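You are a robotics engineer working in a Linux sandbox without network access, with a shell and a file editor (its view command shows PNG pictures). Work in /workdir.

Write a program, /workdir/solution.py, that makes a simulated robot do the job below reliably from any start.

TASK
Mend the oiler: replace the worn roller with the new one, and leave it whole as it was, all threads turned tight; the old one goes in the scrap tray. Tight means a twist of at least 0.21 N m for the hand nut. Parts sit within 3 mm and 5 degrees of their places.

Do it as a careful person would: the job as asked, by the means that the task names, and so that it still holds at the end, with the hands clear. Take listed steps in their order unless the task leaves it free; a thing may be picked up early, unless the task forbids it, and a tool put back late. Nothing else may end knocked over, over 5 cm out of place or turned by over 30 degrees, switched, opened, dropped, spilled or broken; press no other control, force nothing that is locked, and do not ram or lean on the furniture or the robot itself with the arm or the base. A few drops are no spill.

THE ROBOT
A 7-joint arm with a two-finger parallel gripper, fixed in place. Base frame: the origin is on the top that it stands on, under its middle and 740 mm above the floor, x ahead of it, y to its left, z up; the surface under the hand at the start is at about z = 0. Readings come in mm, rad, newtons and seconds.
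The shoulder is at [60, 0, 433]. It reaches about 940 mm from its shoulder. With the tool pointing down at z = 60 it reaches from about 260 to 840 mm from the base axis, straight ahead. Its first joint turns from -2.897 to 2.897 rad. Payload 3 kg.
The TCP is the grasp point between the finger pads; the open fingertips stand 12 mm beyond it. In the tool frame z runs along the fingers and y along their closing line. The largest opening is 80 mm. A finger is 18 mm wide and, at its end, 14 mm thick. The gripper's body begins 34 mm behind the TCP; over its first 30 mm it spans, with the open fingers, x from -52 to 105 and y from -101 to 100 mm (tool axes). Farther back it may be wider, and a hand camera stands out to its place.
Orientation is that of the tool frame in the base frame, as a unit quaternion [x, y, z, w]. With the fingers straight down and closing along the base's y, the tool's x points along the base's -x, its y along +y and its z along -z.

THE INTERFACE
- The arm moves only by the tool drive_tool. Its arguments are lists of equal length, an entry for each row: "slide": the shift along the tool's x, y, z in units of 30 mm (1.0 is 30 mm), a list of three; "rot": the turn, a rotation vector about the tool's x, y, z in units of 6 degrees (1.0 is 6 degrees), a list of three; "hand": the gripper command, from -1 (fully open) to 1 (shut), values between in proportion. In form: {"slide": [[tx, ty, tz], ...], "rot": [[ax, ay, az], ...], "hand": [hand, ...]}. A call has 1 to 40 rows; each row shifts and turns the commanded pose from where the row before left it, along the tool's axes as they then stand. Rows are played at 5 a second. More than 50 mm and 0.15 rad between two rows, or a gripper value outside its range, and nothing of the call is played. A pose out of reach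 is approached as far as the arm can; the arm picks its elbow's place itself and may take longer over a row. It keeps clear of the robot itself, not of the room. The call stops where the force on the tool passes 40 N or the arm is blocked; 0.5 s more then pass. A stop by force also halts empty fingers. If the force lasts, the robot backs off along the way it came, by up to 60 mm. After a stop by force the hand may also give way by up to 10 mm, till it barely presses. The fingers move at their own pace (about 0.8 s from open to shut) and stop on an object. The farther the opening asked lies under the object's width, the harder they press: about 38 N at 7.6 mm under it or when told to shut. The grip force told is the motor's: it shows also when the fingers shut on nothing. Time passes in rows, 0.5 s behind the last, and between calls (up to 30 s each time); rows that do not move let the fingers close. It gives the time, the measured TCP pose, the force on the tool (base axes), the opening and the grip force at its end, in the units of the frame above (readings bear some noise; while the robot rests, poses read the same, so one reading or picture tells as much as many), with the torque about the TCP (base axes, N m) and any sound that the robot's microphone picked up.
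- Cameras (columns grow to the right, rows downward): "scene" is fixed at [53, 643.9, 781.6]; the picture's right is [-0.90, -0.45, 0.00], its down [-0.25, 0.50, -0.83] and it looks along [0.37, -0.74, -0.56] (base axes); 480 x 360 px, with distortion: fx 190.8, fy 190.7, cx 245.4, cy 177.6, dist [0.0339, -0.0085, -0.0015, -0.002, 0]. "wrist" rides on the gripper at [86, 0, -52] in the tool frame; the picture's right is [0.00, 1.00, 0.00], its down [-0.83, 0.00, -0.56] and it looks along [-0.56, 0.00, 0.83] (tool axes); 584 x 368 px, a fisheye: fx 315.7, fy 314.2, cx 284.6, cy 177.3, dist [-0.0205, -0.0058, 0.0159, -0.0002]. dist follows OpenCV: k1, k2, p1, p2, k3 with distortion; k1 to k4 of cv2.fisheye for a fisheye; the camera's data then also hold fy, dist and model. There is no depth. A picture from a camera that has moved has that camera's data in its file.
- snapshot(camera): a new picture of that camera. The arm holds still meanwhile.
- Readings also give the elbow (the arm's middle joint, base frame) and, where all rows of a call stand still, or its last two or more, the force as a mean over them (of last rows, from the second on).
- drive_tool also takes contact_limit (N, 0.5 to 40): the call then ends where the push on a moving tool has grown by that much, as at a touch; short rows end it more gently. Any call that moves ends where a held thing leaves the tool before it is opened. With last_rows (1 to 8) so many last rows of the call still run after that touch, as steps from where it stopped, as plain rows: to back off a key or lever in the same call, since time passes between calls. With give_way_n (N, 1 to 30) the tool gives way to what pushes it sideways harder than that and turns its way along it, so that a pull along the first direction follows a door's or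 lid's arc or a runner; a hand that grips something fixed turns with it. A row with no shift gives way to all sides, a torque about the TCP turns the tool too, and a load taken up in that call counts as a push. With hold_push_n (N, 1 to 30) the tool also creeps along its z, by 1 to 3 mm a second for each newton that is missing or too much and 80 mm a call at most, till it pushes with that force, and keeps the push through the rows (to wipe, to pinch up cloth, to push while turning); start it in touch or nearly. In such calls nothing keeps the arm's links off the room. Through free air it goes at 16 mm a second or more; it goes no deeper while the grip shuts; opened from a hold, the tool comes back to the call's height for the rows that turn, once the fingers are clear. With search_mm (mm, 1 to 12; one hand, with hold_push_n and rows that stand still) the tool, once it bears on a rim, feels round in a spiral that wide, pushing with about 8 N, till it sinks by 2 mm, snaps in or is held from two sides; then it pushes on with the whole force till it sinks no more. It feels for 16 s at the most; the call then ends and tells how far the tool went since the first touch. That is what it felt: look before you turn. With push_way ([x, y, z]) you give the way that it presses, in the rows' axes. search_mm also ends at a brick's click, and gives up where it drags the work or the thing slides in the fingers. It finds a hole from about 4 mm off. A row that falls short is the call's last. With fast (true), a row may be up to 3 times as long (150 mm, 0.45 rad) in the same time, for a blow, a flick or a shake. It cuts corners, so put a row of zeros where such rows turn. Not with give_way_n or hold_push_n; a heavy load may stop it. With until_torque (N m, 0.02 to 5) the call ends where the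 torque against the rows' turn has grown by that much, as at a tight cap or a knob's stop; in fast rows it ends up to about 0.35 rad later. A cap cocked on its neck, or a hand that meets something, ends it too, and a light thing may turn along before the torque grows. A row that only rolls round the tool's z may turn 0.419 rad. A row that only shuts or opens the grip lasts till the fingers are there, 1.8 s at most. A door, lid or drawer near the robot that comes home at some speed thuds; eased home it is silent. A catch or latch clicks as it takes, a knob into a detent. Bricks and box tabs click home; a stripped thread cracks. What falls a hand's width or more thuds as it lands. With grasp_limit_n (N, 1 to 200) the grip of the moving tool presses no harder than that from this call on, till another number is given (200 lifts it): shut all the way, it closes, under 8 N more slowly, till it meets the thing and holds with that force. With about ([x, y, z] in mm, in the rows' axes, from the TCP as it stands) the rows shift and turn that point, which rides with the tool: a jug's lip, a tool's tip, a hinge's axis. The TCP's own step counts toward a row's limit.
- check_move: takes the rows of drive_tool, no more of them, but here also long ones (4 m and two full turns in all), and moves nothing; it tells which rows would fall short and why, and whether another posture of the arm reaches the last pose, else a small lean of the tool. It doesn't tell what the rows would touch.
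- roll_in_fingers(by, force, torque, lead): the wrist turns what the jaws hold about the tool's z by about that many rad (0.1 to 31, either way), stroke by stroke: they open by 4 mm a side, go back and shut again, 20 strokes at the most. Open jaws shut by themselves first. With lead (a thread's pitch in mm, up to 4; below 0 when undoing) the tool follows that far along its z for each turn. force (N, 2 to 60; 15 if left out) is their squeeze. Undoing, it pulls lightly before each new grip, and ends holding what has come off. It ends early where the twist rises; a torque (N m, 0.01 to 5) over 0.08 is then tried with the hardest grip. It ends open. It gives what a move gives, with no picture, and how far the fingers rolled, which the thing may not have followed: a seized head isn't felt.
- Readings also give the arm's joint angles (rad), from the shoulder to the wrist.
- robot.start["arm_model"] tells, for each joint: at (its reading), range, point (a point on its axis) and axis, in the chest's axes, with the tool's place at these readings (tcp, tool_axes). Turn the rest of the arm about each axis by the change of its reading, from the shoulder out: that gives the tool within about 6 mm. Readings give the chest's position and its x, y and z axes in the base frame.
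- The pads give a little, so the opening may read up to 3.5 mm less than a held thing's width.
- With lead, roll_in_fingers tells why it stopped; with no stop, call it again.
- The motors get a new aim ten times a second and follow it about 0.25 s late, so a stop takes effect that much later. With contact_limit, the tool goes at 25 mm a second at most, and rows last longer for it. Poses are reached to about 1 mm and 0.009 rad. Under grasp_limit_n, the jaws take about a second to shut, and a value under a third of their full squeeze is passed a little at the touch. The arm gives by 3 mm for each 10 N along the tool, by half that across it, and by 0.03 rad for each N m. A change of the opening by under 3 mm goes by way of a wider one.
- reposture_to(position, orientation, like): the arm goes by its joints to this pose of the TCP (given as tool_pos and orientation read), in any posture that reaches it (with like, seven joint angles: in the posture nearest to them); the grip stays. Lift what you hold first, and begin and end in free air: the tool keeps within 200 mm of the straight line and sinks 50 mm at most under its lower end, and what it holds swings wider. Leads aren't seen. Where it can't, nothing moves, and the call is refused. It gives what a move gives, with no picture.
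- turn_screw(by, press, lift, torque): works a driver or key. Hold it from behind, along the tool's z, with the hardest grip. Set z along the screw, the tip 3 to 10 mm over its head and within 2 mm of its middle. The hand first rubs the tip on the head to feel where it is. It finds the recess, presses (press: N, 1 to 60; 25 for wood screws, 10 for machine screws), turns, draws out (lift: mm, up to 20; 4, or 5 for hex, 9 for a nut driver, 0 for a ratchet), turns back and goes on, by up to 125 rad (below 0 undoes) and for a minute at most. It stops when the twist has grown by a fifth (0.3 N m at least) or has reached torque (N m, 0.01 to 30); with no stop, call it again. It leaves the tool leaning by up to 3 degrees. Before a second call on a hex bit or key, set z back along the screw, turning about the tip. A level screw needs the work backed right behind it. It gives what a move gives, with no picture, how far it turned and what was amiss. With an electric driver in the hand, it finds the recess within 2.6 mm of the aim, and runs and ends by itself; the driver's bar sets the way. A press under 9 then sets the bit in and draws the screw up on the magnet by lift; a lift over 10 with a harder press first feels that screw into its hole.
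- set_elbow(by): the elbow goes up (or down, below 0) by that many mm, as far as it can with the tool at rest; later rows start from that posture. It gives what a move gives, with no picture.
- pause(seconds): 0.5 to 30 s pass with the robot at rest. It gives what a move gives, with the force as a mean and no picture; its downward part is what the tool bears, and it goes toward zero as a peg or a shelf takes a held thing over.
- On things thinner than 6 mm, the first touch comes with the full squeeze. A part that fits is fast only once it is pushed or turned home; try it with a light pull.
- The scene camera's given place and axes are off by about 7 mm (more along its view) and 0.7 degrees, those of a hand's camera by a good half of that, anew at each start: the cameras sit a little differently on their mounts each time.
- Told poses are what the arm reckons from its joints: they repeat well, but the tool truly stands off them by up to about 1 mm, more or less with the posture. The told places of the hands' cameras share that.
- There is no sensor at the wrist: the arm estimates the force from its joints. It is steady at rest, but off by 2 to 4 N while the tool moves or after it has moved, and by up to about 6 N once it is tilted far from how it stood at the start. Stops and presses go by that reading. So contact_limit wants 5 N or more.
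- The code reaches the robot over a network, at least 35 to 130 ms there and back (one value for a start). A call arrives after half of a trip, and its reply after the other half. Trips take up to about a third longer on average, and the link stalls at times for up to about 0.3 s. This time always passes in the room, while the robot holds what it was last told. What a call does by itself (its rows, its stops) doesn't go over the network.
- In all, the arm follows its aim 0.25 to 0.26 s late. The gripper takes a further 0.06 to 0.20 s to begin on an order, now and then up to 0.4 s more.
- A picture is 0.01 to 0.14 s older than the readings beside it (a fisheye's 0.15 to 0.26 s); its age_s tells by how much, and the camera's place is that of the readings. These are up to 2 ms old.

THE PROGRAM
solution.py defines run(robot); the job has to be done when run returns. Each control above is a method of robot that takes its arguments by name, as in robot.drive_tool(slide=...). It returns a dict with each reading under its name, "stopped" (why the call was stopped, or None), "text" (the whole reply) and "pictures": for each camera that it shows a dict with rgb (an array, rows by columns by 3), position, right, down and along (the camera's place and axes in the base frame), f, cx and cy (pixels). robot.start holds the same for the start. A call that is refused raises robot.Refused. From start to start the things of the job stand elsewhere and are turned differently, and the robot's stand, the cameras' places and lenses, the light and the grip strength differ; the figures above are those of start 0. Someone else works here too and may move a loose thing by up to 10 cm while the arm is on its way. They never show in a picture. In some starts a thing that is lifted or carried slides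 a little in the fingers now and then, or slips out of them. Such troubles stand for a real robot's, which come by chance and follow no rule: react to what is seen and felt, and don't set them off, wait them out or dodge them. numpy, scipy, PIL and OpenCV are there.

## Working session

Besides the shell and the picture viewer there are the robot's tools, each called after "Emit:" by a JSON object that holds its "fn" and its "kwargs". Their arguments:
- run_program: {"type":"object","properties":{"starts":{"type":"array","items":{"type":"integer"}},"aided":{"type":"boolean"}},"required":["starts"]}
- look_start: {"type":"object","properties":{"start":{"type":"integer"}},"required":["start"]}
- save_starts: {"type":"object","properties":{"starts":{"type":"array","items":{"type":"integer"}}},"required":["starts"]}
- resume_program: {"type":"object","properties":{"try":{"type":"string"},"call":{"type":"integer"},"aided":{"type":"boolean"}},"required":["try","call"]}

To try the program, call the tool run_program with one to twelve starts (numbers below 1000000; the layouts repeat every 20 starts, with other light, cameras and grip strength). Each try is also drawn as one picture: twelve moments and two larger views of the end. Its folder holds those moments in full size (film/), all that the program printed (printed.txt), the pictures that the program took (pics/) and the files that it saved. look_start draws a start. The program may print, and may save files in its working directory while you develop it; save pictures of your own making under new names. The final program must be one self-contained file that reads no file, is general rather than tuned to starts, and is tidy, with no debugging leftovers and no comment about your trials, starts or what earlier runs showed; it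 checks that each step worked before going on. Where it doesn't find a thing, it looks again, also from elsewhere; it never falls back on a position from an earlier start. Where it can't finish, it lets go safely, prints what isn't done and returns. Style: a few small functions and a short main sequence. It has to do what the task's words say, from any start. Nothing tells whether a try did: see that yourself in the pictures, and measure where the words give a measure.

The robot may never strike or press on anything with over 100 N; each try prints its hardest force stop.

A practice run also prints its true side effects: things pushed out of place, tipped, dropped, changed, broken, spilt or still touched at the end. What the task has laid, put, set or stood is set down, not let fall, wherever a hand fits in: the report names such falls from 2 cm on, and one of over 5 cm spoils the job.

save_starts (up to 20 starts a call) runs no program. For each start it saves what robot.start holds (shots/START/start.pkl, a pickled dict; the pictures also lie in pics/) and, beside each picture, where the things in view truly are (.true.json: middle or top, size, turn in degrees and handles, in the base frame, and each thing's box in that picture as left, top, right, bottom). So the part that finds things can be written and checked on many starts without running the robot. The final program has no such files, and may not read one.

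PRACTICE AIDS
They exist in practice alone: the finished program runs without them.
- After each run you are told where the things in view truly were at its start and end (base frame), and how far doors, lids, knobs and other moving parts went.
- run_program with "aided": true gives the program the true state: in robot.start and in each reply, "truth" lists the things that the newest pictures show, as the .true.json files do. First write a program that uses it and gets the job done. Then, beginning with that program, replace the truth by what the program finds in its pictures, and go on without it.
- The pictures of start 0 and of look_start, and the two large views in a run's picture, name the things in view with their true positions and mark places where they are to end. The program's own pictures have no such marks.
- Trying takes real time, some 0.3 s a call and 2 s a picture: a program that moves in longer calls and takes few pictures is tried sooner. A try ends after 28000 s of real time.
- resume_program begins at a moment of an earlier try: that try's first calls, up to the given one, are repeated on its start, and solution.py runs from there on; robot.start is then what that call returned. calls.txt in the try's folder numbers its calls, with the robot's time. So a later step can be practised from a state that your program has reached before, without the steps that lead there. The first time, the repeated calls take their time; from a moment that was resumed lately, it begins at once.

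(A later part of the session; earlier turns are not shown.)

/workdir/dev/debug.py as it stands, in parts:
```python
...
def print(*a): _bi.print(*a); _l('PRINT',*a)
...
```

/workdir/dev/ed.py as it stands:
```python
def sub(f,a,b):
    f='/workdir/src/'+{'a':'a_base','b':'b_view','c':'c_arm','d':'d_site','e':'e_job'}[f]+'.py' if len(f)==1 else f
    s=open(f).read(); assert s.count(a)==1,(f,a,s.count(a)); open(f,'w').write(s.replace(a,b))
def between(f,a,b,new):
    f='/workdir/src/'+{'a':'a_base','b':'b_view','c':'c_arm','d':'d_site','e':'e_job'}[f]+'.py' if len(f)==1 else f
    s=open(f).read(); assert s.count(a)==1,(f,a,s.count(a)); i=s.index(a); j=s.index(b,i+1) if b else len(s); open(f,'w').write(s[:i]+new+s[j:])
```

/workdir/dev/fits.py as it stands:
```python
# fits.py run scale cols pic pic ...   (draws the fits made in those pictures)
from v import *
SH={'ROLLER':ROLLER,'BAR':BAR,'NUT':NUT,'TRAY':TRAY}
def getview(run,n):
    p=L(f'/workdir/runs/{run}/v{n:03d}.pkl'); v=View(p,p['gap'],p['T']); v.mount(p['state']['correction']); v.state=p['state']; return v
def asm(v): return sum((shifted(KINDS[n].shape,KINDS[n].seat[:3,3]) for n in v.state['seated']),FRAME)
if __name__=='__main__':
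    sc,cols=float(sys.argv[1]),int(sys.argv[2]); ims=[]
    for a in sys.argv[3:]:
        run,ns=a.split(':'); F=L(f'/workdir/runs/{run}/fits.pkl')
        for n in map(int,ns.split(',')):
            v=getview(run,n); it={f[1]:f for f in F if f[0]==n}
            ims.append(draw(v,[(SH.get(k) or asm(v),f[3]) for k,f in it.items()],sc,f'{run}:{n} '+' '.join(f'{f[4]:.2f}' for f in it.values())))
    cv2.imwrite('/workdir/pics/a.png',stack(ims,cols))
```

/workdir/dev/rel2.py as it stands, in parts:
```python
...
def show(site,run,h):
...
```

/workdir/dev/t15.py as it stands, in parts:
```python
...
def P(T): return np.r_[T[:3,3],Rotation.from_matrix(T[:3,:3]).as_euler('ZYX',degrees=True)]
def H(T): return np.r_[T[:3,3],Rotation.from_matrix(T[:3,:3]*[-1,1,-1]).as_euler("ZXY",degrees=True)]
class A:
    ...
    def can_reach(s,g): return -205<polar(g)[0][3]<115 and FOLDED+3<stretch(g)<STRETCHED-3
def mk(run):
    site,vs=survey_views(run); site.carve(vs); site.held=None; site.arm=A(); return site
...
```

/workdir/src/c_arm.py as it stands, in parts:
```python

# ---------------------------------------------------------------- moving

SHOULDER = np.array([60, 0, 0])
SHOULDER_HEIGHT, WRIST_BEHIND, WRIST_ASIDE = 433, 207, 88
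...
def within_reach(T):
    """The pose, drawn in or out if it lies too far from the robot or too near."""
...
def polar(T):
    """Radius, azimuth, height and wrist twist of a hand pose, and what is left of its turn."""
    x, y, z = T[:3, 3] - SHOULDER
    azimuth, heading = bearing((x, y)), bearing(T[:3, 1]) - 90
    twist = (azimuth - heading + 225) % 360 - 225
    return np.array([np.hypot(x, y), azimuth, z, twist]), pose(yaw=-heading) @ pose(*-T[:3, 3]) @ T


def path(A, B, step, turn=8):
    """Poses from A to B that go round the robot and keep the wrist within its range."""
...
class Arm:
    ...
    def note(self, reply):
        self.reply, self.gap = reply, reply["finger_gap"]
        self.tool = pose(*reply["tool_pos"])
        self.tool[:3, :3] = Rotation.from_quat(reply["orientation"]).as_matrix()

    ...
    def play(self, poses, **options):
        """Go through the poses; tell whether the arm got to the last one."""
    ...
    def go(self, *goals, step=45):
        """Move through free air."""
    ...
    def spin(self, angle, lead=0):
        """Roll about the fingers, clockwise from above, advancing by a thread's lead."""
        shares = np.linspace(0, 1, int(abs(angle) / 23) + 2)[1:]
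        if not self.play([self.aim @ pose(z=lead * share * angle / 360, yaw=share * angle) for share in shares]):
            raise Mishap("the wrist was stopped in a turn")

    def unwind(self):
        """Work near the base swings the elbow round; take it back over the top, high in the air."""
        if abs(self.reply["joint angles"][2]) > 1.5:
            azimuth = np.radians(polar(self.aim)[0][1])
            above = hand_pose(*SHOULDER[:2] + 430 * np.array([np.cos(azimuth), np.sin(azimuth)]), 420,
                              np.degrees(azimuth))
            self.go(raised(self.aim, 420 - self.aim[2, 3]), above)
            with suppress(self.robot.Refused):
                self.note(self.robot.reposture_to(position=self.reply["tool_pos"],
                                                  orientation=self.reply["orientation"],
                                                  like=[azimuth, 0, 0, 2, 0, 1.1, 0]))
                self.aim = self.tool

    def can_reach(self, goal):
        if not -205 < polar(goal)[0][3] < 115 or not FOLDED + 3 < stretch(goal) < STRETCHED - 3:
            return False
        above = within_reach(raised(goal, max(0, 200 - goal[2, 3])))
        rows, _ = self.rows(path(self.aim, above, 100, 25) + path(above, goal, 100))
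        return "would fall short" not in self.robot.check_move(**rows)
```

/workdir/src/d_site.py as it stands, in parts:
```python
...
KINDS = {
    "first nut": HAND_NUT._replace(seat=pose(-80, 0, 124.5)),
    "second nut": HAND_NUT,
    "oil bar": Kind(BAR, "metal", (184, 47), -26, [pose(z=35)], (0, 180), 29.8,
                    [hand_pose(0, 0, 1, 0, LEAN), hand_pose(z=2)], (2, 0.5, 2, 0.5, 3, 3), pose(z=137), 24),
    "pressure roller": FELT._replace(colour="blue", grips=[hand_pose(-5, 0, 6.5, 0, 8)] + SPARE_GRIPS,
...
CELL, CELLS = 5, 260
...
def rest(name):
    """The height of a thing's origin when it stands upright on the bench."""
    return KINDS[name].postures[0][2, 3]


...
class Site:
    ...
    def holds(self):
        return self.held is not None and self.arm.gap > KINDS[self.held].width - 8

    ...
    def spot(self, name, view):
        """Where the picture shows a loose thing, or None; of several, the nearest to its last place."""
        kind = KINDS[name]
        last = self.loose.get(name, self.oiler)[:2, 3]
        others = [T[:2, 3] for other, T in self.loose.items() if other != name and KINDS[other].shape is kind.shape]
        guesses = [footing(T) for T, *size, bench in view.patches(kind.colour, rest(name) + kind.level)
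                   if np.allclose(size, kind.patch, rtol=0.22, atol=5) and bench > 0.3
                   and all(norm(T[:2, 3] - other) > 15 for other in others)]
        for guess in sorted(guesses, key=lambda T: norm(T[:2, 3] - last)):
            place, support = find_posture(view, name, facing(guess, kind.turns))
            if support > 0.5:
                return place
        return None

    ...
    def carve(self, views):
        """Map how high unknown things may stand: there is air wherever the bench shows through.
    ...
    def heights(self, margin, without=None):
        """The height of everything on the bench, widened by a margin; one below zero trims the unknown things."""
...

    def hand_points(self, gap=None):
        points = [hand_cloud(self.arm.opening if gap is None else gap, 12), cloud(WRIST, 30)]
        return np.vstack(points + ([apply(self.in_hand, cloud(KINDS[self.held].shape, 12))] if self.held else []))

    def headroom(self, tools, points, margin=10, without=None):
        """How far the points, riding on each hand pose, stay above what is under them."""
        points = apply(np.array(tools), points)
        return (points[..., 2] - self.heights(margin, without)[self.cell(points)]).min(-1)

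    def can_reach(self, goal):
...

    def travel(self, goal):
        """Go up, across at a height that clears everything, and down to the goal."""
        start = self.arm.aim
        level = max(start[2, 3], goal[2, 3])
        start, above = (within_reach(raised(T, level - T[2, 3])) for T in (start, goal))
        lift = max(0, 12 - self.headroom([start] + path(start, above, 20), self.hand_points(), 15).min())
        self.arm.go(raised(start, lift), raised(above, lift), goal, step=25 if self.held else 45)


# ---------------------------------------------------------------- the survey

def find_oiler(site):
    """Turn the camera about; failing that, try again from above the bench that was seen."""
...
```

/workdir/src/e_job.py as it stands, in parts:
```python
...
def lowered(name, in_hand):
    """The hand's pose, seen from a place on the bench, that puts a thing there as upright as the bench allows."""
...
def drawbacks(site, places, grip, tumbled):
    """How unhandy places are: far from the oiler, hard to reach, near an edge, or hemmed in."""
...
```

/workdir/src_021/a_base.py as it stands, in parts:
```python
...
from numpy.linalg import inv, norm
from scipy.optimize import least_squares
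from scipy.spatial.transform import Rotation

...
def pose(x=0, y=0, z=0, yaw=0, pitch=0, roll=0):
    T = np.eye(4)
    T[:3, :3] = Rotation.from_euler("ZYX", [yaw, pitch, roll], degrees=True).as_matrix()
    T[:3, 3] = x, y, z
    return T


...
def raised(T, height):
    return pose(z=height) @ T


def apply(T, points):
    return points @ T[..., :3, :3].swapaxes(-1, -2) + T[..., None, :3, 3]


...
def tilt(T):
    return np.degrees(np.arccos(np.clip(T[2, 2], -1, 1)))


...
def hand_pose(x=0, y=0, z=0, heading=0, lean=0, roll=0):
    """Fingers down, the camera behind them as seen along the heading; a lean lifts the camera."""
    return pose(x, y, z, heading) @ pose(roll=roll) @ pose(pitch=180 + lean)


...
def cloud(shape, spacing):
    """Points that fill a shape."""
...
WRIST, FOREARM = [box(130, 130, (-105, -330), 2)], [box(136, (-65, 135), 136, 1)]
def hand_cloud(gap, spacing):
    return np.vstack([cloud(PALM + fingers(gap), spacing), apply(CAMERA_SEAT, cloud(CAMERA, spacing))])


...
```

```bash
cd /workdir; sed -n 268,312p runs/021_start27/log.txt | grep -v "check:" | sed 's/stopped in row \([0-9]*\): the force on the tool changed by.*q37/CONTACT@\1 q37/; s/  */ /g' | cut -c1-230; grep -h INHAND runs/021*/log.txt runs/016*/log.txt| grep roller | sed 's/.*roller \[ *//; s/\] oil.*//' | awk '{print int($1/5)*5}' | sort -n | uniq -c
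```

```text
 400.4 #227 drive n5 10 [516.3, 144.4, 125.3] F [0.3, 1.5, -5.5] Tz -0.16 gap 39.6 44.1 q37 0.016 0.161 
 401.6 #228 drive n3 10 [515.7, 144.8, 119.5] F [-1.1, 1.4, -3.5] Tz -0.19 gap 39.6 43.9 q37 0.017 0.161 
 PIC 30
 locate ROLLER [549.85 144.8 114.62 0.32 -2.1 -1.31] moved [ 0.19 -0.01 2.84 -0.95 -1.96 -0.1 ] q 0.66
 INHAND new roller [-0.17 -0.2 -0.25 -1.49 1.06 0.02] oil [ -0.24 0.3 115.51 0.19 -2.08 -1.28] truth [([550.0, 145.0, 113.0], 0.0, 1)]
 HEIGHT 81.3 part [-0.24 0.3 78.51 0.19 -2.08 -1.28]
 406.4 #230 drive n19 10 [516.0, 144.7, 43.7] F [-1.0, 4.2, 0.5] Tz -0.01 gap 39.6 43.9 q37 0.026 0.143 
 408.2 #231 drive n1 [515.8, 144.7, 43.9] F [-0.4, 1.8, 0.6] Tz -0.12 gap 59.7 0.1 q37 0.026 0.143 
 413.4 #232 drive n23 15 [516.5, 143.1, 138.4] F [1.1, 1.5, -1.9] Tz -0.32 gap 59.7 0.2 q37 0.021 0.164 
== is_seated ['new roller'] real 624
== off_seat ['new roller'] real 624
 417.9 #234 drive n19 [548.7, 104.4, 139.7] F [0.0, 2.2, 1.7] Tz -0.11 gap 59.7 0.0 q37 0.443 -1.396 
 PIC 31
 locate oiler [550.46 144.99 -0.41 0.19 -0.02 -0.03] moved [ 0.33 0.53 0.48 -0.01 -0.01 0.06] q 0.67
 locate ROLLER [550.02 145.79 34.7 -0.01 -0.23 -1.21] moved [-0.42 0.78 -1.89 -1.18 -0.2 -0.2 ] q 0.83
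 SEATED [-0.42 0.78 -1.89 -1.18 -0.2 -0.2 ]
 SEATED True
== persist ['pressure roller'] real 632
== take ['pressure roller'] real 632
 423.1 #238 drive n17 [465.5, -75.6, 97.9] F [0.4, 1.3, 0.6] Tz -0.05 gap 59.7 0.1 q37 -0.12 -0.26 
 423.9 #239 drive n1 [465.4, -75.5, 97.8] F [0.3, 1.3, 0.4] Tz -0.06 gap 59.7 0.2 q37 -0.12 -0.26 
 PIC 32
 locate ROLLER [470.85 -76.65 19.71 0.43 0.02 -0.02] moved [ 0.22 -0.93 -0.47 0. 0.04 0.3 ] q 0.87
 425.4 #241 drive n2 [466.2, -77.2, 92.5] F [1.4, 1.0, 0.7] Tz -0.09 gap 59.7 0.1 q37 -0.115 -0.265 
 429.4 #242 drive n17 10 [466.2, -76.6, 27.9] F [-1.7, 1.9, 0.1] Tz -0.06 gap 59.7 0.0 q37 -0.063 -0.281 
 431.0 #243 drive n1 [466.0, -76.1, 27.8] F [-2.4, 3.7, 0.3] Tz -0.05 gap 39.6 43.9 q37 -0.07 -0.278 
 434.2 #244 drive n13 20 [465.9, -76.6, 72.5] F [-0.7, 1.2, -3.5] Tz -0.16 gap 39.6 44.2 q37 -0.099 -0.267 
 PIC 33
 locate ROLLER [475.86 -77.15 63.71 0.65 4.26 -1.23] moved [ 5.36 -0.55 -1. -1.11 3.93 0.15] q 0.1
 locate ROLLER [520.4 -77.44 63.2 0.7 9.03 2.02] moved [49.9 -1.26 -1.25 2.13 8.7 0.01] q 0.59
 locate ROLLER [482.99 -76.89 62.53 -0.86 -1.14 -3.2 ] moved [10.53 -0.34 -4.97 -3.19 8.57 -1.15] q 0.11
 locate ROLLER [477.41 -77.07 64.13 -0.75 10.88 -2.38] moved [ 8.17 -0.49 1.56 -2.03 0.57 -1.27] q 0.11
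 locate ROLLER [509.51 -78.88 76.1 0.3 -24.27 -5.7 ] moved [37.19 -2.57 -5.02 -5.63 -2.59 -0.36] q 0.16
 locate ROLLER [477.33 -75.07 62.71 0.89 26.17 -10.74] moved [ 9.67 1.51 3.03 -10.78 3.8 0.66] q 0.02
 locate ROLLER [500.83 -75.25 78.64 1.36 -37.26 0.25] moved [27.59 1.15 -7.09 0.92 -2.59 0.66] q 0.32
 locate ROLLER [481.1 -74.32 54. -0.18 48.7 4.02] moved [18.47 2.21 1.45 4.57 13.35 -1.03] q 0.4
 locate ROLLER [491.04 -74.97 86.84 -2.27 -65.6 5.89] moved [ 22.57 1.51 -2.16 3.67 -15.98 -0.73] q 0.29
 locate ROLLER [482.55 -78.49 43.22 4.69 52.66 2.22] moved [28.51 -1.99 1.84 -0.95 2.38 2.48] q 0.51
 INHAND pressure roller [49.51 -1.28 -2.66 1.96 8.89 0.08] oil [ -30.21 -221.85 64.01 0.57 9.05 2.05] truth [([519.0, -74.0, 46.0], 3.0, 23)]
== park [] real 655
 442.9 #247 drive n26 [372.0, 163.0, 167.6] F [-0.3, 2.8, -5.0] Tz -0.28 gap 26.1 44.1 stopped in row 18: the force on the tool passed its limit at 40 N (the readings are from a q37 0.026 0.503 
!! MISHAP in park : the arm was stopped on its way
PRINT The pressure roller: the arm was stopped on its way.
== recover ['pressure roller'] real 665
 443.8 #248 drive n1 [372.3, 162.9, 167.8] F [0.0, 1.5, -0.1] Tz -0.23 gap 41.1 0.1 q37 0.026 0.504 
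      2 -75
      3 -60
      3 -55
     19 -35
     16 -30
      1 -15
      1 -10
     10 -5
    225 0
      1 45
```

```bash
cd /workdir; grep -n "PRINT" runs/021_start37/log.txt; n=$(grep -n "PRINT" runs/021_start37/log.txt | head -1 | cut -d: -f1); sed -n "$((n-38)),$((n+32))p" runs/021_start37/log.txt | grep -v "check:\|PIC" | sed 's/stopped in row \([0-9]*\): the force on the tool changed by.*q37/CONTACT@\1 q37/; s/  */ /g' | cut -c1-200
```

```text
406:PRINT The pressure roller: it stuck on the way down.
687:PRINT The oiler is mended.
 locate oiler [450.06 145.1 -0.4 0.12 -0.05 0.01] moved [-0.15 0.47 0.29 0.02 -0. 0.04] q 0.61
 locate ROLLER [449.37 146.39 34.74 -0.01 -0.03 0.17] moved [-0.65 1.3 -1.86 0.16 0.02 -0.13] q 0.84
 SEATED [-0.65 1.3 -1.86 0.16 0.02 -0.13]
 SEATED True
== persist ['pressure roller'] real 805
 536.5 #330 drive n19 [477.9, 108.7, 420.0] F [-2.9, 0.3, 0.0] Tz 0.02 gap 59.5 0.0 q37 1.147 -0.777 
 539.3 #331 repos n0 [477.9, 108.7, 420.0] [-0.128, 0.992, -0.001, -0.001] [np.float64(0.25459830456418475), 0, 0, 2, 0, 1.1, 0] [477.6, 108.9, 419.6] F [-3.1, 0.8, -0.3] Tz 0.11 gap 59.5 0.0 q37 0.16
== take ['pressure roller'] real 811
 543.3 #334 drive n16 [705.2, 84.4, 96.9] F [-4.4, -1.4, -0.5] Tz 0.01 gap 59.5 0.0 q37 0.084 0.164 
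 544.0 #335 drive n1 [705.3, 84.5, 97.4] F [-4.5, -1.7, -0.5] Tz -0.01 gap 59.5 0.1 q37 0.084 0.164 
 locate ROLLER [710.75 84.51 20.37 0.09 0.15 -0.03] moved [ 0.47 -0.47 -0.16 -0.03 0.2 0.02] q 0.87
 545.5 #337 drive n2 [706.2, 84.4, 93.2] F [-4.7, -0.5, -0.5] Tz 0.11 gap 59.5 0.1 q37 0.084 0.162 
 549.4 #338 drive n17 10 [706.2, 84.8, 28.1] F [-3.6, -0.8, -0.2] Tz 0.0 gap 59.5 0.1 q37 0.073 0.162 
 551.1 #339 drive n1 [706.2, 84.9, 28.2] F [-3.0, -1.2, 0.7] Tz 0.0 gap 39.5 43.7 q37 0.077 0.159 
 554.2 #340 drive n13 20 [706.0, 83.9, 72.8] F [-3.7, -0.4, -4.6] Tz -0.1 gap 39.5 43.1 q37 0.084 0.155 
 locate ROLLER [710.13 83.87 65.29 0.14 -0.21 0.25] moved [-0.43 0.22 0.05 -0.09 -0.04 0.07] q 0.81
 INHAND pressure roller [-0.87 -0.07 -1.01 0.01 -0.23 -0.08] oil [259.89 -61.11 65.76 0.06 -0.16 0.26] truth [([710.0, 84.0, 66.0], 0.0, 0)]
== enter [] real 830
== line_up [] real 830
 559.2 #343 drive n19 [445.9, 145.6, 143.5] F [-2.9, -0.6, -4.8] Tz -0.03 gap 39.5 43.8 q37 0.168 0.346 
 locate ROLLER [449.76 145.54 136.18 -0.01 0.07 -0.35] moved [-0.25 0.03 0.21 -0.25 0.15 0.06] q 0.8
 INHAND pressure roller [-1.12 -0.04 -0.81 -0.24 -0.08 -0.02] oil [ -0.34 0.89 136.88 -0.08 0.12 -0.35] truth [([450.0, 146.0, 136.0], 0.0, 0)]
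 locate oiler [449.91 144.79 -0.52 -0.07 -0.07 -0.02] moved [-0.3 0.15 0.17 -0.02 -0.02 -0.15] q 0.48
== hang_in [] real 838
 560.9 #346 drive n2 [446.3, 145.2, 140.8] F [-3.7, -2.1, -6.4] Tz 0.04 gap 39.5 43.8 q37 0.14 0.38 
 562.7 #347 drive n6 8 [446.8, 145.4, 129.5] F [-2.9, 0.8, -6.8] Tz 0.13 gap 39.5 44.0 q37 0.119 0.4 
 566.0 #348 drive n14 5 [443.1, 145.5, 130.7] F [2.9, 1.0, -5.4] Tz 0.04 gap 39.5 43.8 q37 0.115 0.407 
 567.6 #349 drive n5 10 [446.5, 145.4, 124.7] F [-2.8, -0.8, -4.7] Tz -0.04 gap 39.5 43.7 q37 0.162 0.349 
 568.7 #350 drive n3 10 [446.3, 144.8, 119.1] F [-3.8, -1.2, -4.7] Tz -0.06 gap 39.5 44.1 q37 0.155 0.353 
 locate ROLLER [450.4 144.61 111.78 0.01 -0.3 0.2 ] moved [ 0.19 -0.19 -0.03 0.2 -0.02 -0.07] q 0.75
 INHAND pressure roller [-0.93 -0.23 -0.84 -0.04 -0.1 -0.09] oil [ 0.28 -0.04 112.47 -0.07 -0.25 0.2 ] truth [([451.0, 145.0, 112.0], 0.0, 0)]
 HEIGHT 33.8 part [ 0.28 -0.04 33.47 -0.07 -0.25 0.2 ]
 570.5 #352 drive n11 10 [446.3, 145.3, 110.2] F [-3.6, -1.0, -5.3] Tz -0.08 gap 39.5 43.6 CONTACT@4 q37 0.147 0.358 
PRINT The pressure roller: it stuck on the way down.
== recover ['pressure roller'] real 855
 574.3 #353 drive n16 25 [446.5, 145.1, 175.3] F [-4.8, -0.3, -6.9] Tz -0.17 gap 39.5 44.2 q37 0.197 0.318 
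== enter [] real 860
== line_up [] real 860
 575.9 #355 drive n5 [446.5, 144.6, 143.4] F [-3.5, 0.5, -5.1] Tz 0.02 gap 39.5 44.2 q37 0.18 0.325 
 locate ROLLER [450.64 144.35 136.17 0.1 0.37 0.19] moved [ 0.31 -0.27 0.1 -0.03 0.07 0.03] q 0.8
 INHAND pressure roller [-0.82 -0.32 -0.7 -0.27 -0. 0.01] oil [ 0.54 -0.3 136.86 0.02 0.42 0.2 ] truth [([451.0, 145.0, 136.0], 0.0, 1)]
 locate oiler [449.76 144.86 -0.17 0.11 -0.06 0.01] moved [-0.45 0.22 0.53 0.01 -0.01 0.03] q 0.45
== hang_in [] real 865
 577.7 #358 drive n2 [445.6, 144.6, 139.9] F [-2.7, -0.7, -4.5] Tz 0.09 gap 39.5 44.0 q37 0.133 0.391 
 579.4 #359 drive n6 8 [446.0, 145.3, 129.4] F [-3.2, 0.9, -4.0] Tz 0.05 gap 39.5 43.9 q37 0.122 0.4 
 583.0 #360 drive n14 5 [443.3, 145.2, 129.8] F [-1.1, 2.1, -4.6] Tz 0.02 gap 39.5 43.2 CONTACT@14 q37 0.119 0.407 
 584.5 #361 drive n5 10 [445.8, 144.2, 124.7] F [-1.1, 2.2, -3.5] Tz -0.08 gap 39.5 43.8 q37 0.169 0.34 
 585.6 #362 drive n3 10 [445.5, 144.4, 118.8] F [-1.5, 1.4, -3.2] Tz 0.0 gap 39.5 43.1 q37 0.162 0.344 
 locate ROLLER [449.67 144.14 112.85 0.21 -1.58 -0.13] moved [-0.01 0. 1.26 -0.31 -1.6 0.23] q 0.75
 INHAND pressure roller [-0.83 -0.31 0.55 -0.59 -1.6 0.24] oil [ -0.45 -0.51 113.54 0.13 -1.53 -0.13] truth [([450.0, 144.0, 112.0], 0.0, 1)]
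 HEIGHT 36.4 part [-0.45 -0.51 34.54 0.13 -1.53 -0.13]
 589.4 #364 drive n11 10 [445.5, 144.5, 86.5] F [-1.3, 1.7, -5.2] Tz 0.1 gap 39.5 43.6 CONTACT@11 q37 0.133 0.358 
 590.3 #365 drive n1 [445.7, 144.5, 86.4] F [-1.4, 0.2, 0.2] Tz 0.03 gap 59.5 0.1 q37 0.133 0.358 
 593.7 #366 drive n14 15 [446.2, 144.4, 140.5] F [-2.6, 0.5, -0.3] Tz -0.07 gap 59.5 0.1 q37 0.18 0.332 
== is_seated ['pressure roller'] real 884
== off_seat ['pressure roller'] real 884
 597.7 #368 drive n17 [451.1, 101.9, 177.8] F [-2.9, -0.8, -2.2] Tz 0.03 gap 59.5 0.0 q37 0.709 -1.534 
 locate oiler [450.1 144.94 -0.36 0.1 -0.05 0.02] moved [-0.11 0.3 0.33 0.02 0. 0.02] q 0.57
 locate ROLLER [449.88 145.53 77.41 0.09 -0.28 1. ] moved [-0.16 0.61 -1.23 0.98 -0.23 -0.01] q 0.88
 SEATED [-0.16 0.61 -1.23 0.98 -0.23 -0.01]
 SEATED True
== persist ['oil bar'] real 890
== take ['oil bar'] real 890
```

```bash
cd /workdir/dev; cat moved.py; python3 - <<'E'
import pickle,glob,numpy as np
last=None
for f in sorted(glob.glob('/workdir/runs/021_start37/v*.pkl')):
    p=pickle.load(open(f,'rb'))
    t=[(x['name'],x.get('centre'),x.get('yaw')) for x in p['truth'] if 'leaf' in x['name'] or 'instr' in x['name']]
    if t and t!=last: print(f[-8:],t,p['T'][:3,3]); last=t
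E
grep -n "PIC\|== " ../runs/021_start37/log.txt | sed -n '40,75p' | tr '\n' ' ' | sed 's/  */ /g'
```

```text
import sys,pickle,glob,numpy as np
run=sys.argv[1]; last={}
for f in sorted(glob.glob(f'/workdir/runs/{run}/v*.pkl')):
    p=pickle.load(open(f,'rb'))
    for t in p['truth'] or []:
        if any(n in t['name'] for n in sys.argv[2:]):
            c=(t.get('centre'),t.get('yaw'),t.get('tilt'))
            if t['name'] not in last or np.linalg.norm(np.array(c[0])-last[t['name']][0][0])>2: print(f[-7:-4],t['name'],c,'last seen',last.get(t['name'],[0,0])[1])
            last[t['name']]=(c,f[-7:-4])
v001.pkl [('leaflet', [354.0, 454.0, 133.0], 7.0)] [444.6 145.8 382. ]
v031.pkl [('leaflet', [355.0, 457.0, 133.0], 8.0)] [720.6 346.6 156.7]
v036.pkl [('leaflet', [354.0, 462.0, 133.0], 9.0)] [682.5 345.4 157.9]
v041.pkl [('leaflet', [354.0, 465.0, 133.0], 9.0)] [700.2 366.2 171.9]
212:== take ['new roller'] real 456 214: PIC 19 216: PIC 20 218: PIC 21 220: PIC 22 222: PIC 23 224: PIC 24 226: PIC 25 228: PIC 26 231: PIC 27 235: PIC 28 241: PIC 29 244:== park [] real 548 249: PIC 30 257: PIC 31 260: PIC 32 262:== take ['new roller'] real 599 265: PIC 33 271: PIC 34 274:== park [] real 626 285: PIC 35 293: PIC 36 296: PIC 37 298:== take ['new roller'] real 666 301: PIC 38 307: PIC 39 310:== park [] real 689 320: PIC 40 328: PIC 41 331: PIC 42 333:== take ['new roller'] real 731 336: PIC 43 342: PIC 44 345:== enter [] real 764 346:== line_up [] real 764 348: PIC 45 
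```

```bash
cd /workdir; sed -n 228,345p runs/021_start37/log.txt | grep -v "check:\|locate" | sed 's/stopped in row \([0-9]*\): the force on the tool changed by.*q37/CONTACT@\1 q37/; s/  */ /g; s/Tz.*gap/gap/' | cut -c1-170; cd dev; python3 fits.py 1 3 021_start37:28,29,30,33,35,41
```

```text
 PIC 26
 POSTURE new roller [368.32 272.77 20.26 -0.42 0.14 0.04] 0.88 truth [([369.0, 273.0, 21.0], 179.0, 0)]
 351.9 #207 drive n5 [341.5, 246.0, 145.8] F [-2.2, 1.9, 0.7] gap 59.5 0.0 q37 2.346 -0.742 
 PIC 27
 POSTURE new roller [368.34 272.46 20.79 -0.27 0.05 0.03] 0.86 truth [([369.0, 273.0, 21.0], 179.0, 0)]
 356.7 #210 drive n13 [410.8, 256.0, 97.3] F [-4.5, -0.9, 0.8] gap 59.5 0.1 q37 2.405 -0.363 
 357.6 #211 drive n1 [411.0, 255.7, 97.2] F [-4.3, -1.4, 1.1] gap 54.6 0.1 q37 2.405 -0.363 
 PIC 28
 359.0 #213 drive n2 [411.7, 257.4, 92.6] F [-3.8, 0.0, 0.0] gap 54.6 0.1 q37 2.414 -0.363 
 363.0 #214 drive n17 10 [411.8, 271.4, 27.5] F [-4.8, -1.2, 2.6] gap 54.6 0.1 q37 2.531 -0.408 
 364.6 #215 drive n1 [411.6, 271.2, 27.4] F [-4.6, -2.0, 3.5] gap 39.0 44.3 q37 2.531 -0.41 
 367.7 #216 drive n12 20 [411.2, 271.5, 73.1] F [-3.2, -0.2, -2.5] gap 39.0 43.9 q37 2.45 -0.367 
 PIC 29
 INHAND new roller [-79.35 -0.44 0.38 -10.52 0.24 0.31] oil [-84.1 128.34 67.59 -0.42 -0.01 1.46] truth [([368.0, 273.0, 66.0], 180.0, 0)]
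== park [] real 548
 376.8 #222 drive n35 [744.5, 386.6, 80.9] F [-1.8, 2.2, -5.0] gap 39.0 44.0 q37 2.623 -2.477 
 PIC 30
 INHAND new roller [-78.96 -0.05 0.24 -10.49 -0.35 0.22] oil [339.53 240.14 74.55 179.75 -1.22 -0.08] truth [([788.0, 385.0, 74.0], 0.0, 2)]
 378.4 #224 drive n2 [744.9, 387.1, 77.0] F [-0.7, 1.3, -7.3] gap 39.0 44.1 q37 2.613 -2.466 
 381.7 #225 drive n14 8 [745.4, 387.2, 27.9] F [-1.3, 4.8, 1.4] gap 39.0 44.3 q37 2.62 -2.436 
 383.5 #226 drive n1 [744.9, 386.7, 28.1] F [-3.0, 3.8, -1.7] gap 55.1 0.2 q37 2.618 -2.435 
 386.0 #227 drive n10 15 [745.1, 392.6, 55.3] F [-1.4, 3.4, -0.9] gap 55.1 0.1 q37 2.613 -2.449 
 392.5 #229 drive n29 [720.6, 346.6, 156.7] F [-2.0, 1.0, -0.6] gap 55.1 0.0 q37 2.337 -0.428 
 PIC 31
 POSTURE new roller [788.13 386.15 20.44 0.61 -0.1 -0.05] 0.9 truth [([788.0, 386.0, 21.0], 0.0, 0)]
 395.9 #232 drive n4 [754.5, 366.9, 146.2] F [-2.7, 1.1, -1.1] gap 55.1 0.2 q37 2.347 -0.258 
 PIC 32
 POSTURE new roller [787.87 386.16 20.37 0.62 0.09 0.14] 0.89 truth [([788.0, 386.0, 21.0], 0.0, 0)]
== take ['new roller'] real 599
 404.4 #239 drive n27 [763.0, 385.6, 95.7] F [-4.4, 0.5, 0.3] gap 55.1 0.0 q37 2.613 -2.742 
 405.4 #240 drive n1 [763.0, 385.6, 95.7] F [-4.4, 0.5, 0.4] gap 60.1 0.0 q37 2.613 -2.742 
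 PIC 33
 406.8 #242 drive n2 [763.4, 386.4, 91.8] F [-3.7, 2.3, 2.9] gap 60.1 0.1 q37 2.613 -2.737 
 410.8 #243 drive n17 10 [763.8, 386.6, 26.4] F [-2.9, 1.8, -1.4] gap 60.1 0.0 q37 2.623 -2.684 
 412.4 #244 drive n1 [763.8, 386.5, 26.4] F [-3.0, 2.0, -0.2] gap 39.5 43.5 q37 2.621 -2.683 
 415.6 #245 drive n13 20 [763.7, 386.3, 70.6] F [-1.2, 1.7, -3.1] gap 39.5 43.5 q37 2.62 -2.723 
 PIC 34
 INHAND new roller [-57.4 0.38 1.95 0.57 -1.43 -0.31] oil [ 337.26 241.09 66.43 -179.73 -1.6 0.73] truth [([788.0, 386.0, 65.0], 0.0, 0)]
== park [] real 626
 419.2 #257 drive n5 [725.7, 385.2, 79.4] F [-1.3, 3.0, -4.0] gap 39.5 43.7 q37 2.639 -2.749 
 PIC 35
 INHAND new roller [-57.47 0.12 1.82 0.58 -1.58 -0.28] oil [ 299.44 240.28 75.77 -179.92 -0.22 -0.26] truth [([750.0, 385.0, 75.0], 0.0, 2)]
 420.7 #259 drive n2 [727.0, 384.9, 75.0] F [-2.2, 4.1, -4.7] gap 39.5 43.4 q37 2.635 -2.744 
 424.2 #260 drive n14 8 [727.1, 385.5, 26.4] F [-3.5, 0.3, 2.3] gap 39.5 43.7 q37 2.655 -2.709 
 426.0 #261 drive n1 [726.8, 385.2, 26.3] F [-3.6, 1.9, -0.4] gap 59.5 0.1 q37 2.655 -2.71 
 428.5 #262 drive n10 15 [726.7, 384.7, 53.2] F [-2.2, 1.7, -0.6] gap 59.5 0.0 q37 2.649 -2.726 
 434.8 #264 drive n28 [682.5, 345.4, 157.9] F [-2.7, 1.1, -1.6] gap 59.5 0.1 q37 2.238 -0.52 
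 PIC 36
 POSTURE new roller [750.78 385.12 20.7 0.61 0.08 0.01] 0.91 truth [([751.0, 385.0, 21.0], 0.0, 0)]
 438.4 #267 drive n4 [717.8, 364.7, 145.7] F [-3.4, 0.2, -1.8] gap 59.5 0.1 q37 2.25 -0.384 
 PIC 37
 POSTURE new roller [750.69 385.25 20.49 0.54 0.1 0.02] 0.87 truth [([751.0, 385.0, 21.0], 0.0, 0)]
== take ['new roller'] real 666
 446.9 #274 drive n27 [747.8, 385.6, 96.4] F [-3.2, 0.9, -0.4] gap 59.5 0.1 q37 2.564 -2.801 
 447.6 #275 drive n1 [747.8, 385.5, 96.6] F [-3.3, 1.1, -0.5] gap 59.5 0.0 q37 2.564 -2.801 
 PIC 38
 449.1 #277 drive n2 [749.0, 385.1, 91.3] F [-2.5, 1.7, -0.4] gap 59.5 0.1 q37 2.566 -2.798 
 452.8 #278 drive n16 10 [748.6, 386.0, 26.3] F [-2.9, 1.1, -0.8] gap 59.5 0.2 q37 2.585 -2.747 
 454.5 #279 drive n1 [748.5, 385.8, 26.3] F [-3.5, 3.9, 0.4] gap 39.5 44.1 q37 2.58 -2.74 
 457.6 #280 drive n13 20 [748.7, 385.4, 71.2] F [-1.1, 2.4, -5.2] gap 39.5 43.8 q37 2.573 -2.779 
 PIC 39
 INHAND new roller [-36.04 0.08 0.98 -0.39 -0.37 0.22] oil [ 300.91 240.26 66.15 -179.57 -0.4 -0.09] truth [([751.0, 385.0, 66.0], 0.0, 0)]
== park [] real 689
 460.8 #291 drive n4 [728.1, 385.2, 81.2] F [-3.5, 2.9, -4.8] gap 39.5 44.2 q37 2.569 -2.784 
 PIC 40
 INHAND new roller [-36.1 0.24 0.82 -0.36 -0.52 0.13] oil [280.42 239.89 76.02 179.95 -0.08 0.08] truth [([731.0, 385.0, 76.0], 0.0, 0)]
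 462.4 #293 drive n2 [727.3, 385.6, 76.4] F [-3.3, 2.6, -4.9] gap 39.5 43.8 q37 2.571 -2.78 
 465.8 #294 drive n14 8 [727.5, 385.8, 26.5] F [-2.0, 3.7, -2.1] gap 39.5 44.5 q37 2.594 -2.745 
 467.3 #295 drive n1 [727.2, 385.8, 26.5] F [-2.6, 3.5, -1.1] gap 59.5 0.0 q37 2.592 -2.744 
 469.9 #296 drive n10 15 [727.2, 385.8, 54.9] F [-2.4, 2.5, -1.1] gap 59.5 0.0 q37 2.585 -2.765 
 475.7 #298 drive n26 [700.2, 366.2, 171.9] F [-2.8, 0.6, -0.5] gap 59.5 0.0 q37 2.196 -0.326 
 PIC 41
 POSTURE new roller [729.47 385.69 20.24 0.03 0.03 -0.04] 0.83 truth [([730.0, 386.0, 21.0], 0.0, 0)]
 479.5 #301 drive n5 [697.8, 364.5, 146.1] F [-2.6, 0.4, -0.1] gap 59.5 0.1 q37 2.201 -0.44 
 PIC 42
 POSTURE new roller [729.42 385.49 20.23 0.08 0.04 0.12] 0.87 truth [([730.0, 386.0, 21.0], 0.0, 0)]
== take ['new roller'] real 731
 487.8 #306 drive n27 [762.9, 384.8, 97.2] F [-0.5, 1.8, -2.3] gap 59.5 0.1 q37 2.513 -2.817 
 488.5 #307 drive n1 [763.0, 385.2, 97.7] F [-0.6, 1.9, -2.2] gap 59.5 0.1 q37 2.513 -2.817 
 PIC 43
 490.0 #309 drive n2 [763.1, 385.3, 92.5] F [-0.8, 2.3, -1.8] gap 59.5 0.0 q37 2.515 -2.812 
 493.9 #310 drive n17 10 [763.9, 385.2, 27.7] F [-1.5, 1.5, 0.6] gap 59.5 0.1 q37 2.527 -2.751 
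 495.6 #311 drive n1 [763.7, 385.5, 27.7] F [-2.5, 0.2, 1.6] gap 39.5 43.9 q37 2.527 -2.749 
 498.7 #312 drive n13 20 [763.1, 385.7, 72.6] F [-2.0, 2.3, -5.1] gap 39.5 44.1 q37 2.522 -2.796 
 PIC 44
 INHAND new roller [-0.18 0.35 -0.65 -0.23 -0.78 -0.03] oil [279.46 240.26 65.86 179.98 -0.7 -0.1 ] truth [([730.0, 385.0, 66.0], 0.0, 0)]
== enter [] real 764
```

View /workdir/runs/021_start37/film.png

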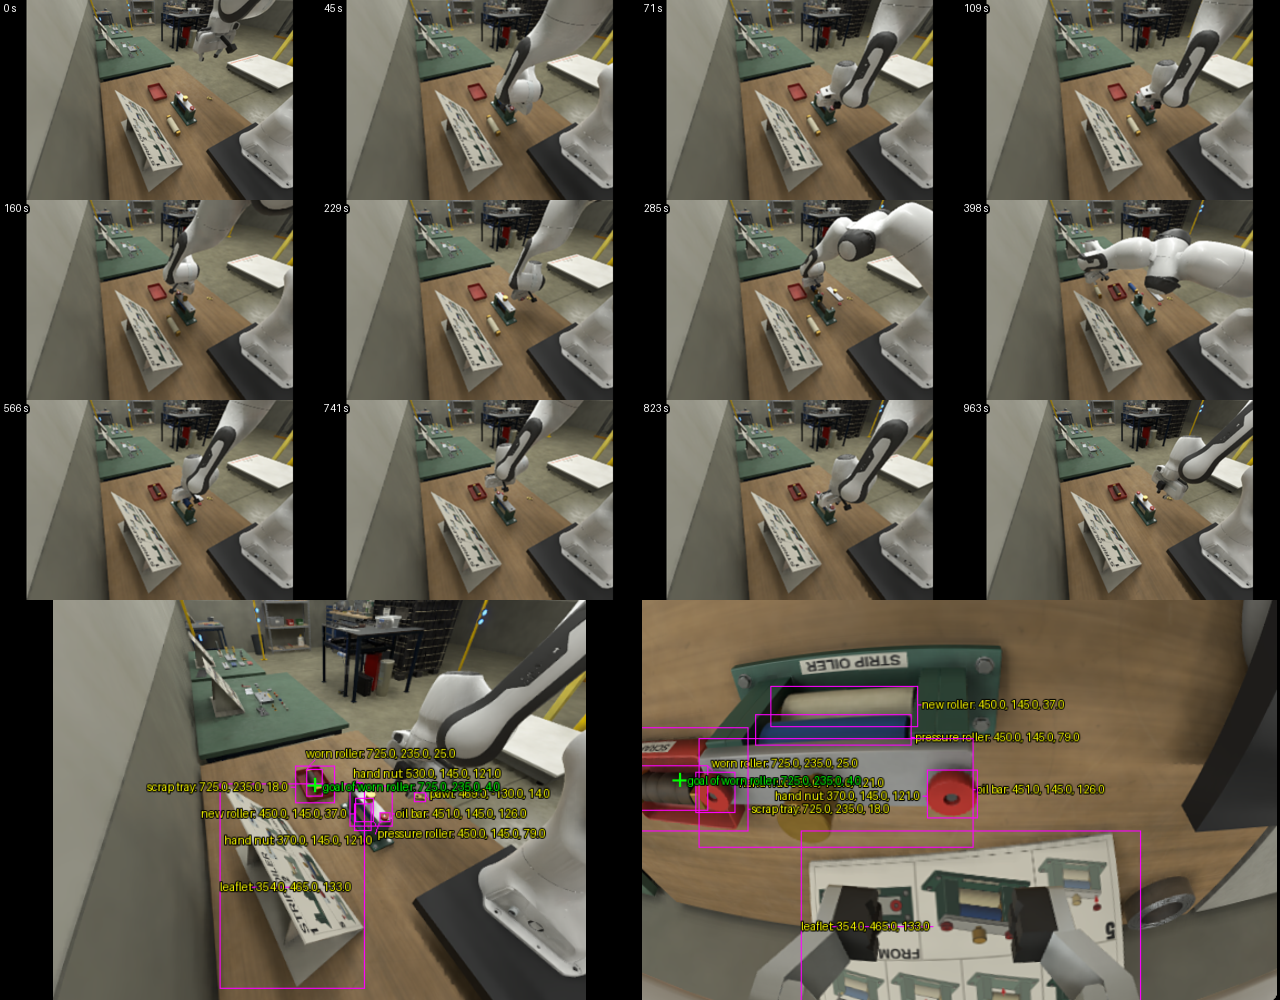

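```bash
cd /workdir/dev; cat rel2.py; sed -n 244,248p ../runs/021_start37/log.txt | cut -c1-200; cat > t20.py <<'E'
from t15 import *
run='021_start37'; site=mk(run); st=getview(run,29).state
site.loose=dict(st['loose']); site.seated=st['seated']; site.carve([getview(run,n) for n in range(19,26)])
name='new roller'; ih=getview(run,30).state['in_hand']
kind, grip, hand = KINDS[name], lowered(name, ih), hand_cloud(KINDS[name].width + 20, 25)
print(H(grip),tilt(grip@ih),tilt(grip)); print({n:P(T)[:2] for n,T in site.loose.items()})
points = np.vstack([cloud(kind.shape, 12) + [0, 0, 2], apply(grip, hand), apply(kind.grips[0], hand)])
grid = np.array(list(product(range(-400, 401, 20), range(-400, 401, 20), [rest(name)], (0, 180))))
places = np.array([site.oiler @ pose(*numbers) for numbers in grid])
cost = drawbacks(site, places, grip, tumbled=tilt(grip @ ih) > 5 or tilt(grip) < 148) + grid[:, 3] / 2
free = (site.headroom(places, points, 20) > 0) & (norm(places[:, :2, 3], axis=1) > 380)
for i in np.argsort(cost[free])[:80:4]: print(P(places[free][i])[:4],cost[free][i].round(),site.can_reach(places[free][i]@grip))
E
python3 t20.py
```

```text
from fits import *
class S(Site):
    def __init__(s): s.relief=np.full((CELLS,CELLS),LEVELS[0],np.float32); s.votes=np.zeros((CELLS,CELLS)); s.barred=[]
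def show(site,run,h):
    im=cv2.applyColorMap(np.uint8(np.clip(h,0,290)/290*255),cv2.COLORMAP_JET).transpose(1,0,2)[::-1].copy()
    im=cv2.resize(im,None,fx=2,fy=2,interpolation=cv2.INTER_NEAREST); org=site.oiler[:2,3]-CELL*CELLS/2
    def px(p): return int((p[0]-org[0])/CELL*2),int(CELLS*2-(p[1]-org[1])/CELL*2)
    for f in sorted(glob.glob(f'/workdir/runs/{run}/v*.pkl'))[:9]:
        for t in L(f)['truth'] or []:
            if t.get('centre') and t.get('size'):
                T=pose(*t['centre'],t.get('yaw') or 0); s=np.array(t['size'])/2
                P=apply(T,np.array([[-1,-1,0],[1,-1,0],[1,1,0],[-1,1,0]])*s)
                cv2.polylines(im,[np.array([px(p) for p in P])],True,(255,255,255),1)
    cv2.putText(im,run,(5,20),0,.6,(255,255,255),2)
    return im
def survey_views(run):
    log=open(f'/workdir/runs/{run}/log.txt').read(); pre=log[:log.index('== calibrate')]; import re
    ns=[int(x) for x in re.findall(r'PIC (\d+)',pre)]; first=int(re.findall(r'PIC (\d+)',pre[:pre.rindex('locate oiler')])[-1])+1
    st=getview(run,ns[-1]+1).state; site=S(); site.oiler,site.seated,site.loose=st['oiler'],["worn roller", "pressure roller", "oil bar", "first nut", "second nut"],{k:T for k,T in st['loose'].items()}
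    vs=[getview(run,n) for n in ns if n>=first]
    for v in vs: v.mount(st['correction'])
    return site,vs
if __name__=='__main__':
    ims=[]
    for run in sys.argv[1:]:
        site,vs=survey_views(run); t=time.time(); site.carve(vs); print(time.time()-t)
        ims.append(show(site,run,site.heights(0)))
        if run=='015_start0':
            vs=[getview(run,n) for n in range(19,26)]; site.seated,site.loose=vs[0].state['seated'],vs[0].state['loose']; site.carve(vs)
            ims.append(show(site,run,site.heights(0)))
    cv2.imwrite('/workdir/pics/a.png',stack(ims,4))
== park [] real 548
       check: would fall short: row 9, 10 (row 9: joint 1, 3, 7 at its end (1 is at the shoulder); short by 44.0 mm and 0.01
       check: would fall short: row 9, 10 (row 9: joint 1, 3, 7 at its end (1 is at the shoulder); short by 28.0 mm and 0.01
       check: would fall short: row 10 (row 10: joint 1, 7 at its end (1 is at the shoulder); short by 87.0 mm and 0.017 rad
 376.8 #222 drive n35 [744.5, 386.6, 80.9] F [-1.8, 2.2, -5.0] Tz -0.01 gap 39.0 44.0   q37 2.623 -2.477 
[45.33 -0.95  6.27 -0.29 10.52 25.78] 1.4787793334710982e-06 152.28829243406688
{'scrap tray': array([724.93, 234.83]), 'first nut': array([610.33,  44.85]), 'second nut': array([450.41, -15.36]), 'oil bar': array([570.45, -55.2 ]), 'pressure roller': array([710.27,  84.98]), 'worn roller': array([724.94, 234.88])}
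[770.43 -34.94  20.59   0.08] 950.0 False
[810.43 -34.88  20.62   0.08] 1103.0 False
[709.82 424.98  20.5    0.08] 1184.0 False
[850.38   5.17  20.65   0.08] 1209.0 False
[850.4  -14.83  20.65   0.08] 1245.0 False
[729.8  445.01  20.51   0.08] 1282.0 False
[789.85 405.09  20.56   0.08] 1292.0 False
[829.87 385.14  20.6    0.08] 1336.0 False
[789.82 425.09  20.56   0.08] 1355.0 False
[749.77 465.04  20.53   0.08] 1392.0 False
[809.82 425.12  20.58   0.08] 1412.0 False
[ 809.85  405.12   20.58 -179.92] 1434.0 False
[ 849.9   365.17   20.62 -179.92] 1462.0 False
[ 829.85  405.14   20.6  -179.92] 1491.0 False
[769.74 485.06  20.54   0.08] 1514.0 False
[ 849.85  405.17   20.61 -179.92] 1545.0 False
[849.8  445.17  20.61   0.08] 1579.0 False
[809.74 485.12  20.57   0.08] 1611.0 False
[829.74 485.14  20.59   0.08] 1656.0 False
[849.74 485.17  20.61   0.08] 1704.0 False
```

```bash
cd /workdir/dev; cat >> t20.py <<'E'
im=show(site,run,site.heights(20)); org=site.oiler[:2,3]-CELL*CELLS/2
def px(p): return int((p[0]-org[0])/CELL*2),int(CELLS*2-(p[1]-org[1])/CELL*2)
for T,c,g in zip(places[free],cost[free],grid[free]):
    cv2.circle(im,px(T[:2,3]),2 if g[3] else 3,(0,255,0) if site.can_reach(T@grip) else (255,255,255),-1 if g[3] else 1)
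cv2.circle(im,px((0,0)),152,(255,0,255),1)
cv2.imwrite('/workdir/pics/a.png',cv2.resize(im,None,fx=1.6,fy=1.6))
E
python3 t20.py >/dev/null
```

```text
(no output)
```

View /workdir/pics/a.png

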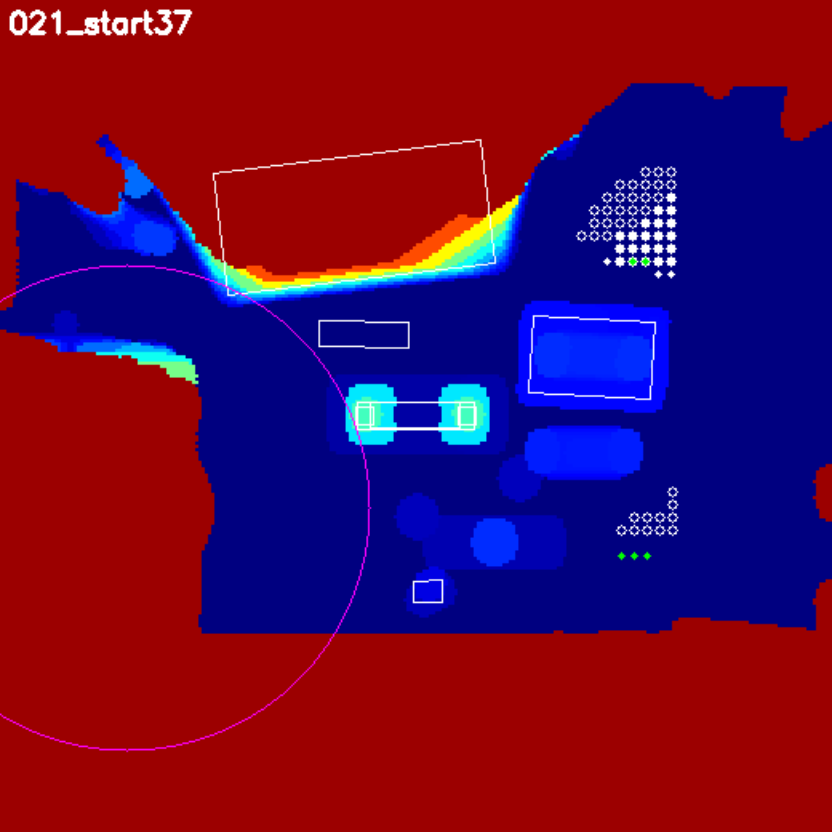

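```bash
cd /workdir/dev; cat > p1.py <<'E'
from ed import *
sub('a',"from scipy.optimize import least_squares\n","from scipy.ndimage import maximum_filter1d\nfrom scipy.optimize import least_squares\n")
# ---- arm
between('c',"    def unwind(self):","    def can_reach(",'''    def centre_wrist(self):
        self.spin(-45 - np.degrees(self.reply["joint angles"][6]))

    def rise(self, height):
        """Go straight up as far as the arm gets."""
        self.play(path(self.aim, raised(self.aim, max(0, height - self.aim[2, 3])), 40))

    def unwind(self, always=False):
        """Work near the base swings the elbow round or winds up the wrist; undo that high in the air."""
        if always or abs(self.reply["joint angles"][2]) > 1.5:
            self.rise(420)
            azimuth = polar(self.aim)[0][1]
            above = pose(*SHOULDER, azimuth) @ hand_pose(430, 0, 420)
            with suppress(self.robot.Refused):
                self.note(self.robot.reposture_to(position=above[:3, 3].tolist(),
                                                  orientation=Rotation.from_matrix(above[:3, :3]).as_quat().tolist(),
                                                  like=[np.radians(azimuth), 0, 0, 2, 0, 1.1, 0]))
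                self.aim = self.tool

''')
# ---- site
sub('d',"return self.held is not None and self.arm.gap > KINDS[self.held].width - 8",
        'return self.held is not None and self.arm.gap > 8 and self.arm.reply["finger_force"] > 5')
between('d',"    def hand_points(","    def headroom(",'''    def hand_points(self, gap=None):
        """Points on the hand and on what it holds; a thing held near its end, or not made out, may swing."""
        points = [hand_cloud(self.arm.opening if gap is None else gap, 12), cloud(WRIST, 30)]
        if self.held:
            swings = [0] if self.gauged and norm(self.in_hand[:3, 3]) < 48 else range(-40, 41, 20)
            points += [apply(pose(pitch=swing) @ self.in_hand, cloud(KINDS[self.held].shape, 12)) for swing in swings]
        return np.vstack(points)

''')
between('d',"    def travel(self, goal):","\n\n# ------",'''    def travel(self, goal):
        """Go up, across over everything in the way, and down to the goal. A held thing is carried low."""
        low, high = sorted([self.arm.aim[2, 3], goal[2, 3]])
        start, above = (within_reach(raised(T, high - T[2, 3])) for T in (self.arm.aim, goal))
        route = [start] + path(start, above, 20)
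        lifts = maximum_filter1d(12 - self.headroom(route, self.hand_points(), 15), 5)
        if self.held:
            lifts = np.minimum(np.maximum.accumulate(lifts), np.maximum.accumulate(lifts[::-1])[::-1])
            self.arm.go(*map(raised, route, lifts.clip(low - high)), goal, step=25)
        else:
            self.arm.go(*(raised(T, max(0, *lifts)) for T in (start, above)), goal)
''')
sub('d',"if np.allclose(size, kind.patch, rtol=0.22, atol=5) and bench > 0.3","if np.allclose(size, kind.patch, rtol=0.2, atol=(5, 10)) and bench > 0.3")
E
python3 p1.py; python3 -c "
import numpy as np; print(np.allclose([1,2],(1,2),rtol=.2,atol=(5,10)))"; cat t14.py | head -30
```

```text
True
from fits import *
def tr(v,name):
    name={'first nut':'hand nut','second nut':'hand nut'}.get(name,name)
    return [(t.get('centre'),t.get('yaw'),t.get('tilt')) for t in v.lens['truth'] or [] if t['name']==name]
def P(T): return np.r_[T[:3,3],Rotation.from_matrix(T[:3,:3]).as_euler('ZYX',degrees=True)]
ims=[]
def test(run,n,name):
    v=getview(run,n); kind=KINDS[name]
    for c,yaw,tl in tr(v,name):
        if c[2]>40: continue
        t=time.time()
        # guess as spot would
        gs=[footing(T) for T,*size,bench in v.patches(kind.colour,rest(name)+kind.level) if np.allclose(size,kind.patch,rtol=.22,atol=5) and bench>.3 and norm(T[:2,3]-c[:2])<25]
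        g=gs[0] if gs else pose(c[0]+2,c[1]-2,0,yaw or 0)
        fits=[locate_lying(v,name,g@p) for p in kind.postures]
        b=max(fits,key=lambda fit: fit[1]+0.03*(fit is fits[0]))
        print(run,n,name,'patch' if gs else 'NOPATCH','truth',c,yaw,tl,'dist',round(norm(v.camera[:3,3]-c)),'->',P(b[0]),np.array([f[1] for f in fits]),round(time.time()-t,1))
        ims.append(draw(v,[(kind.shape,b[0])],1,f'{run}:{n}'))
if __name__=='__main__':
    for n in (12,13,14,36,37,38,39): test('016_start7',n,'second nut')
    for n in list(range(18,29))+[75]:
        for nm in ('pressure roller','worn roller'): test('015_start7',n,nm)
    cv2.imwrite('/workdir/pics/a.png',stack(ims[:12],3))
```

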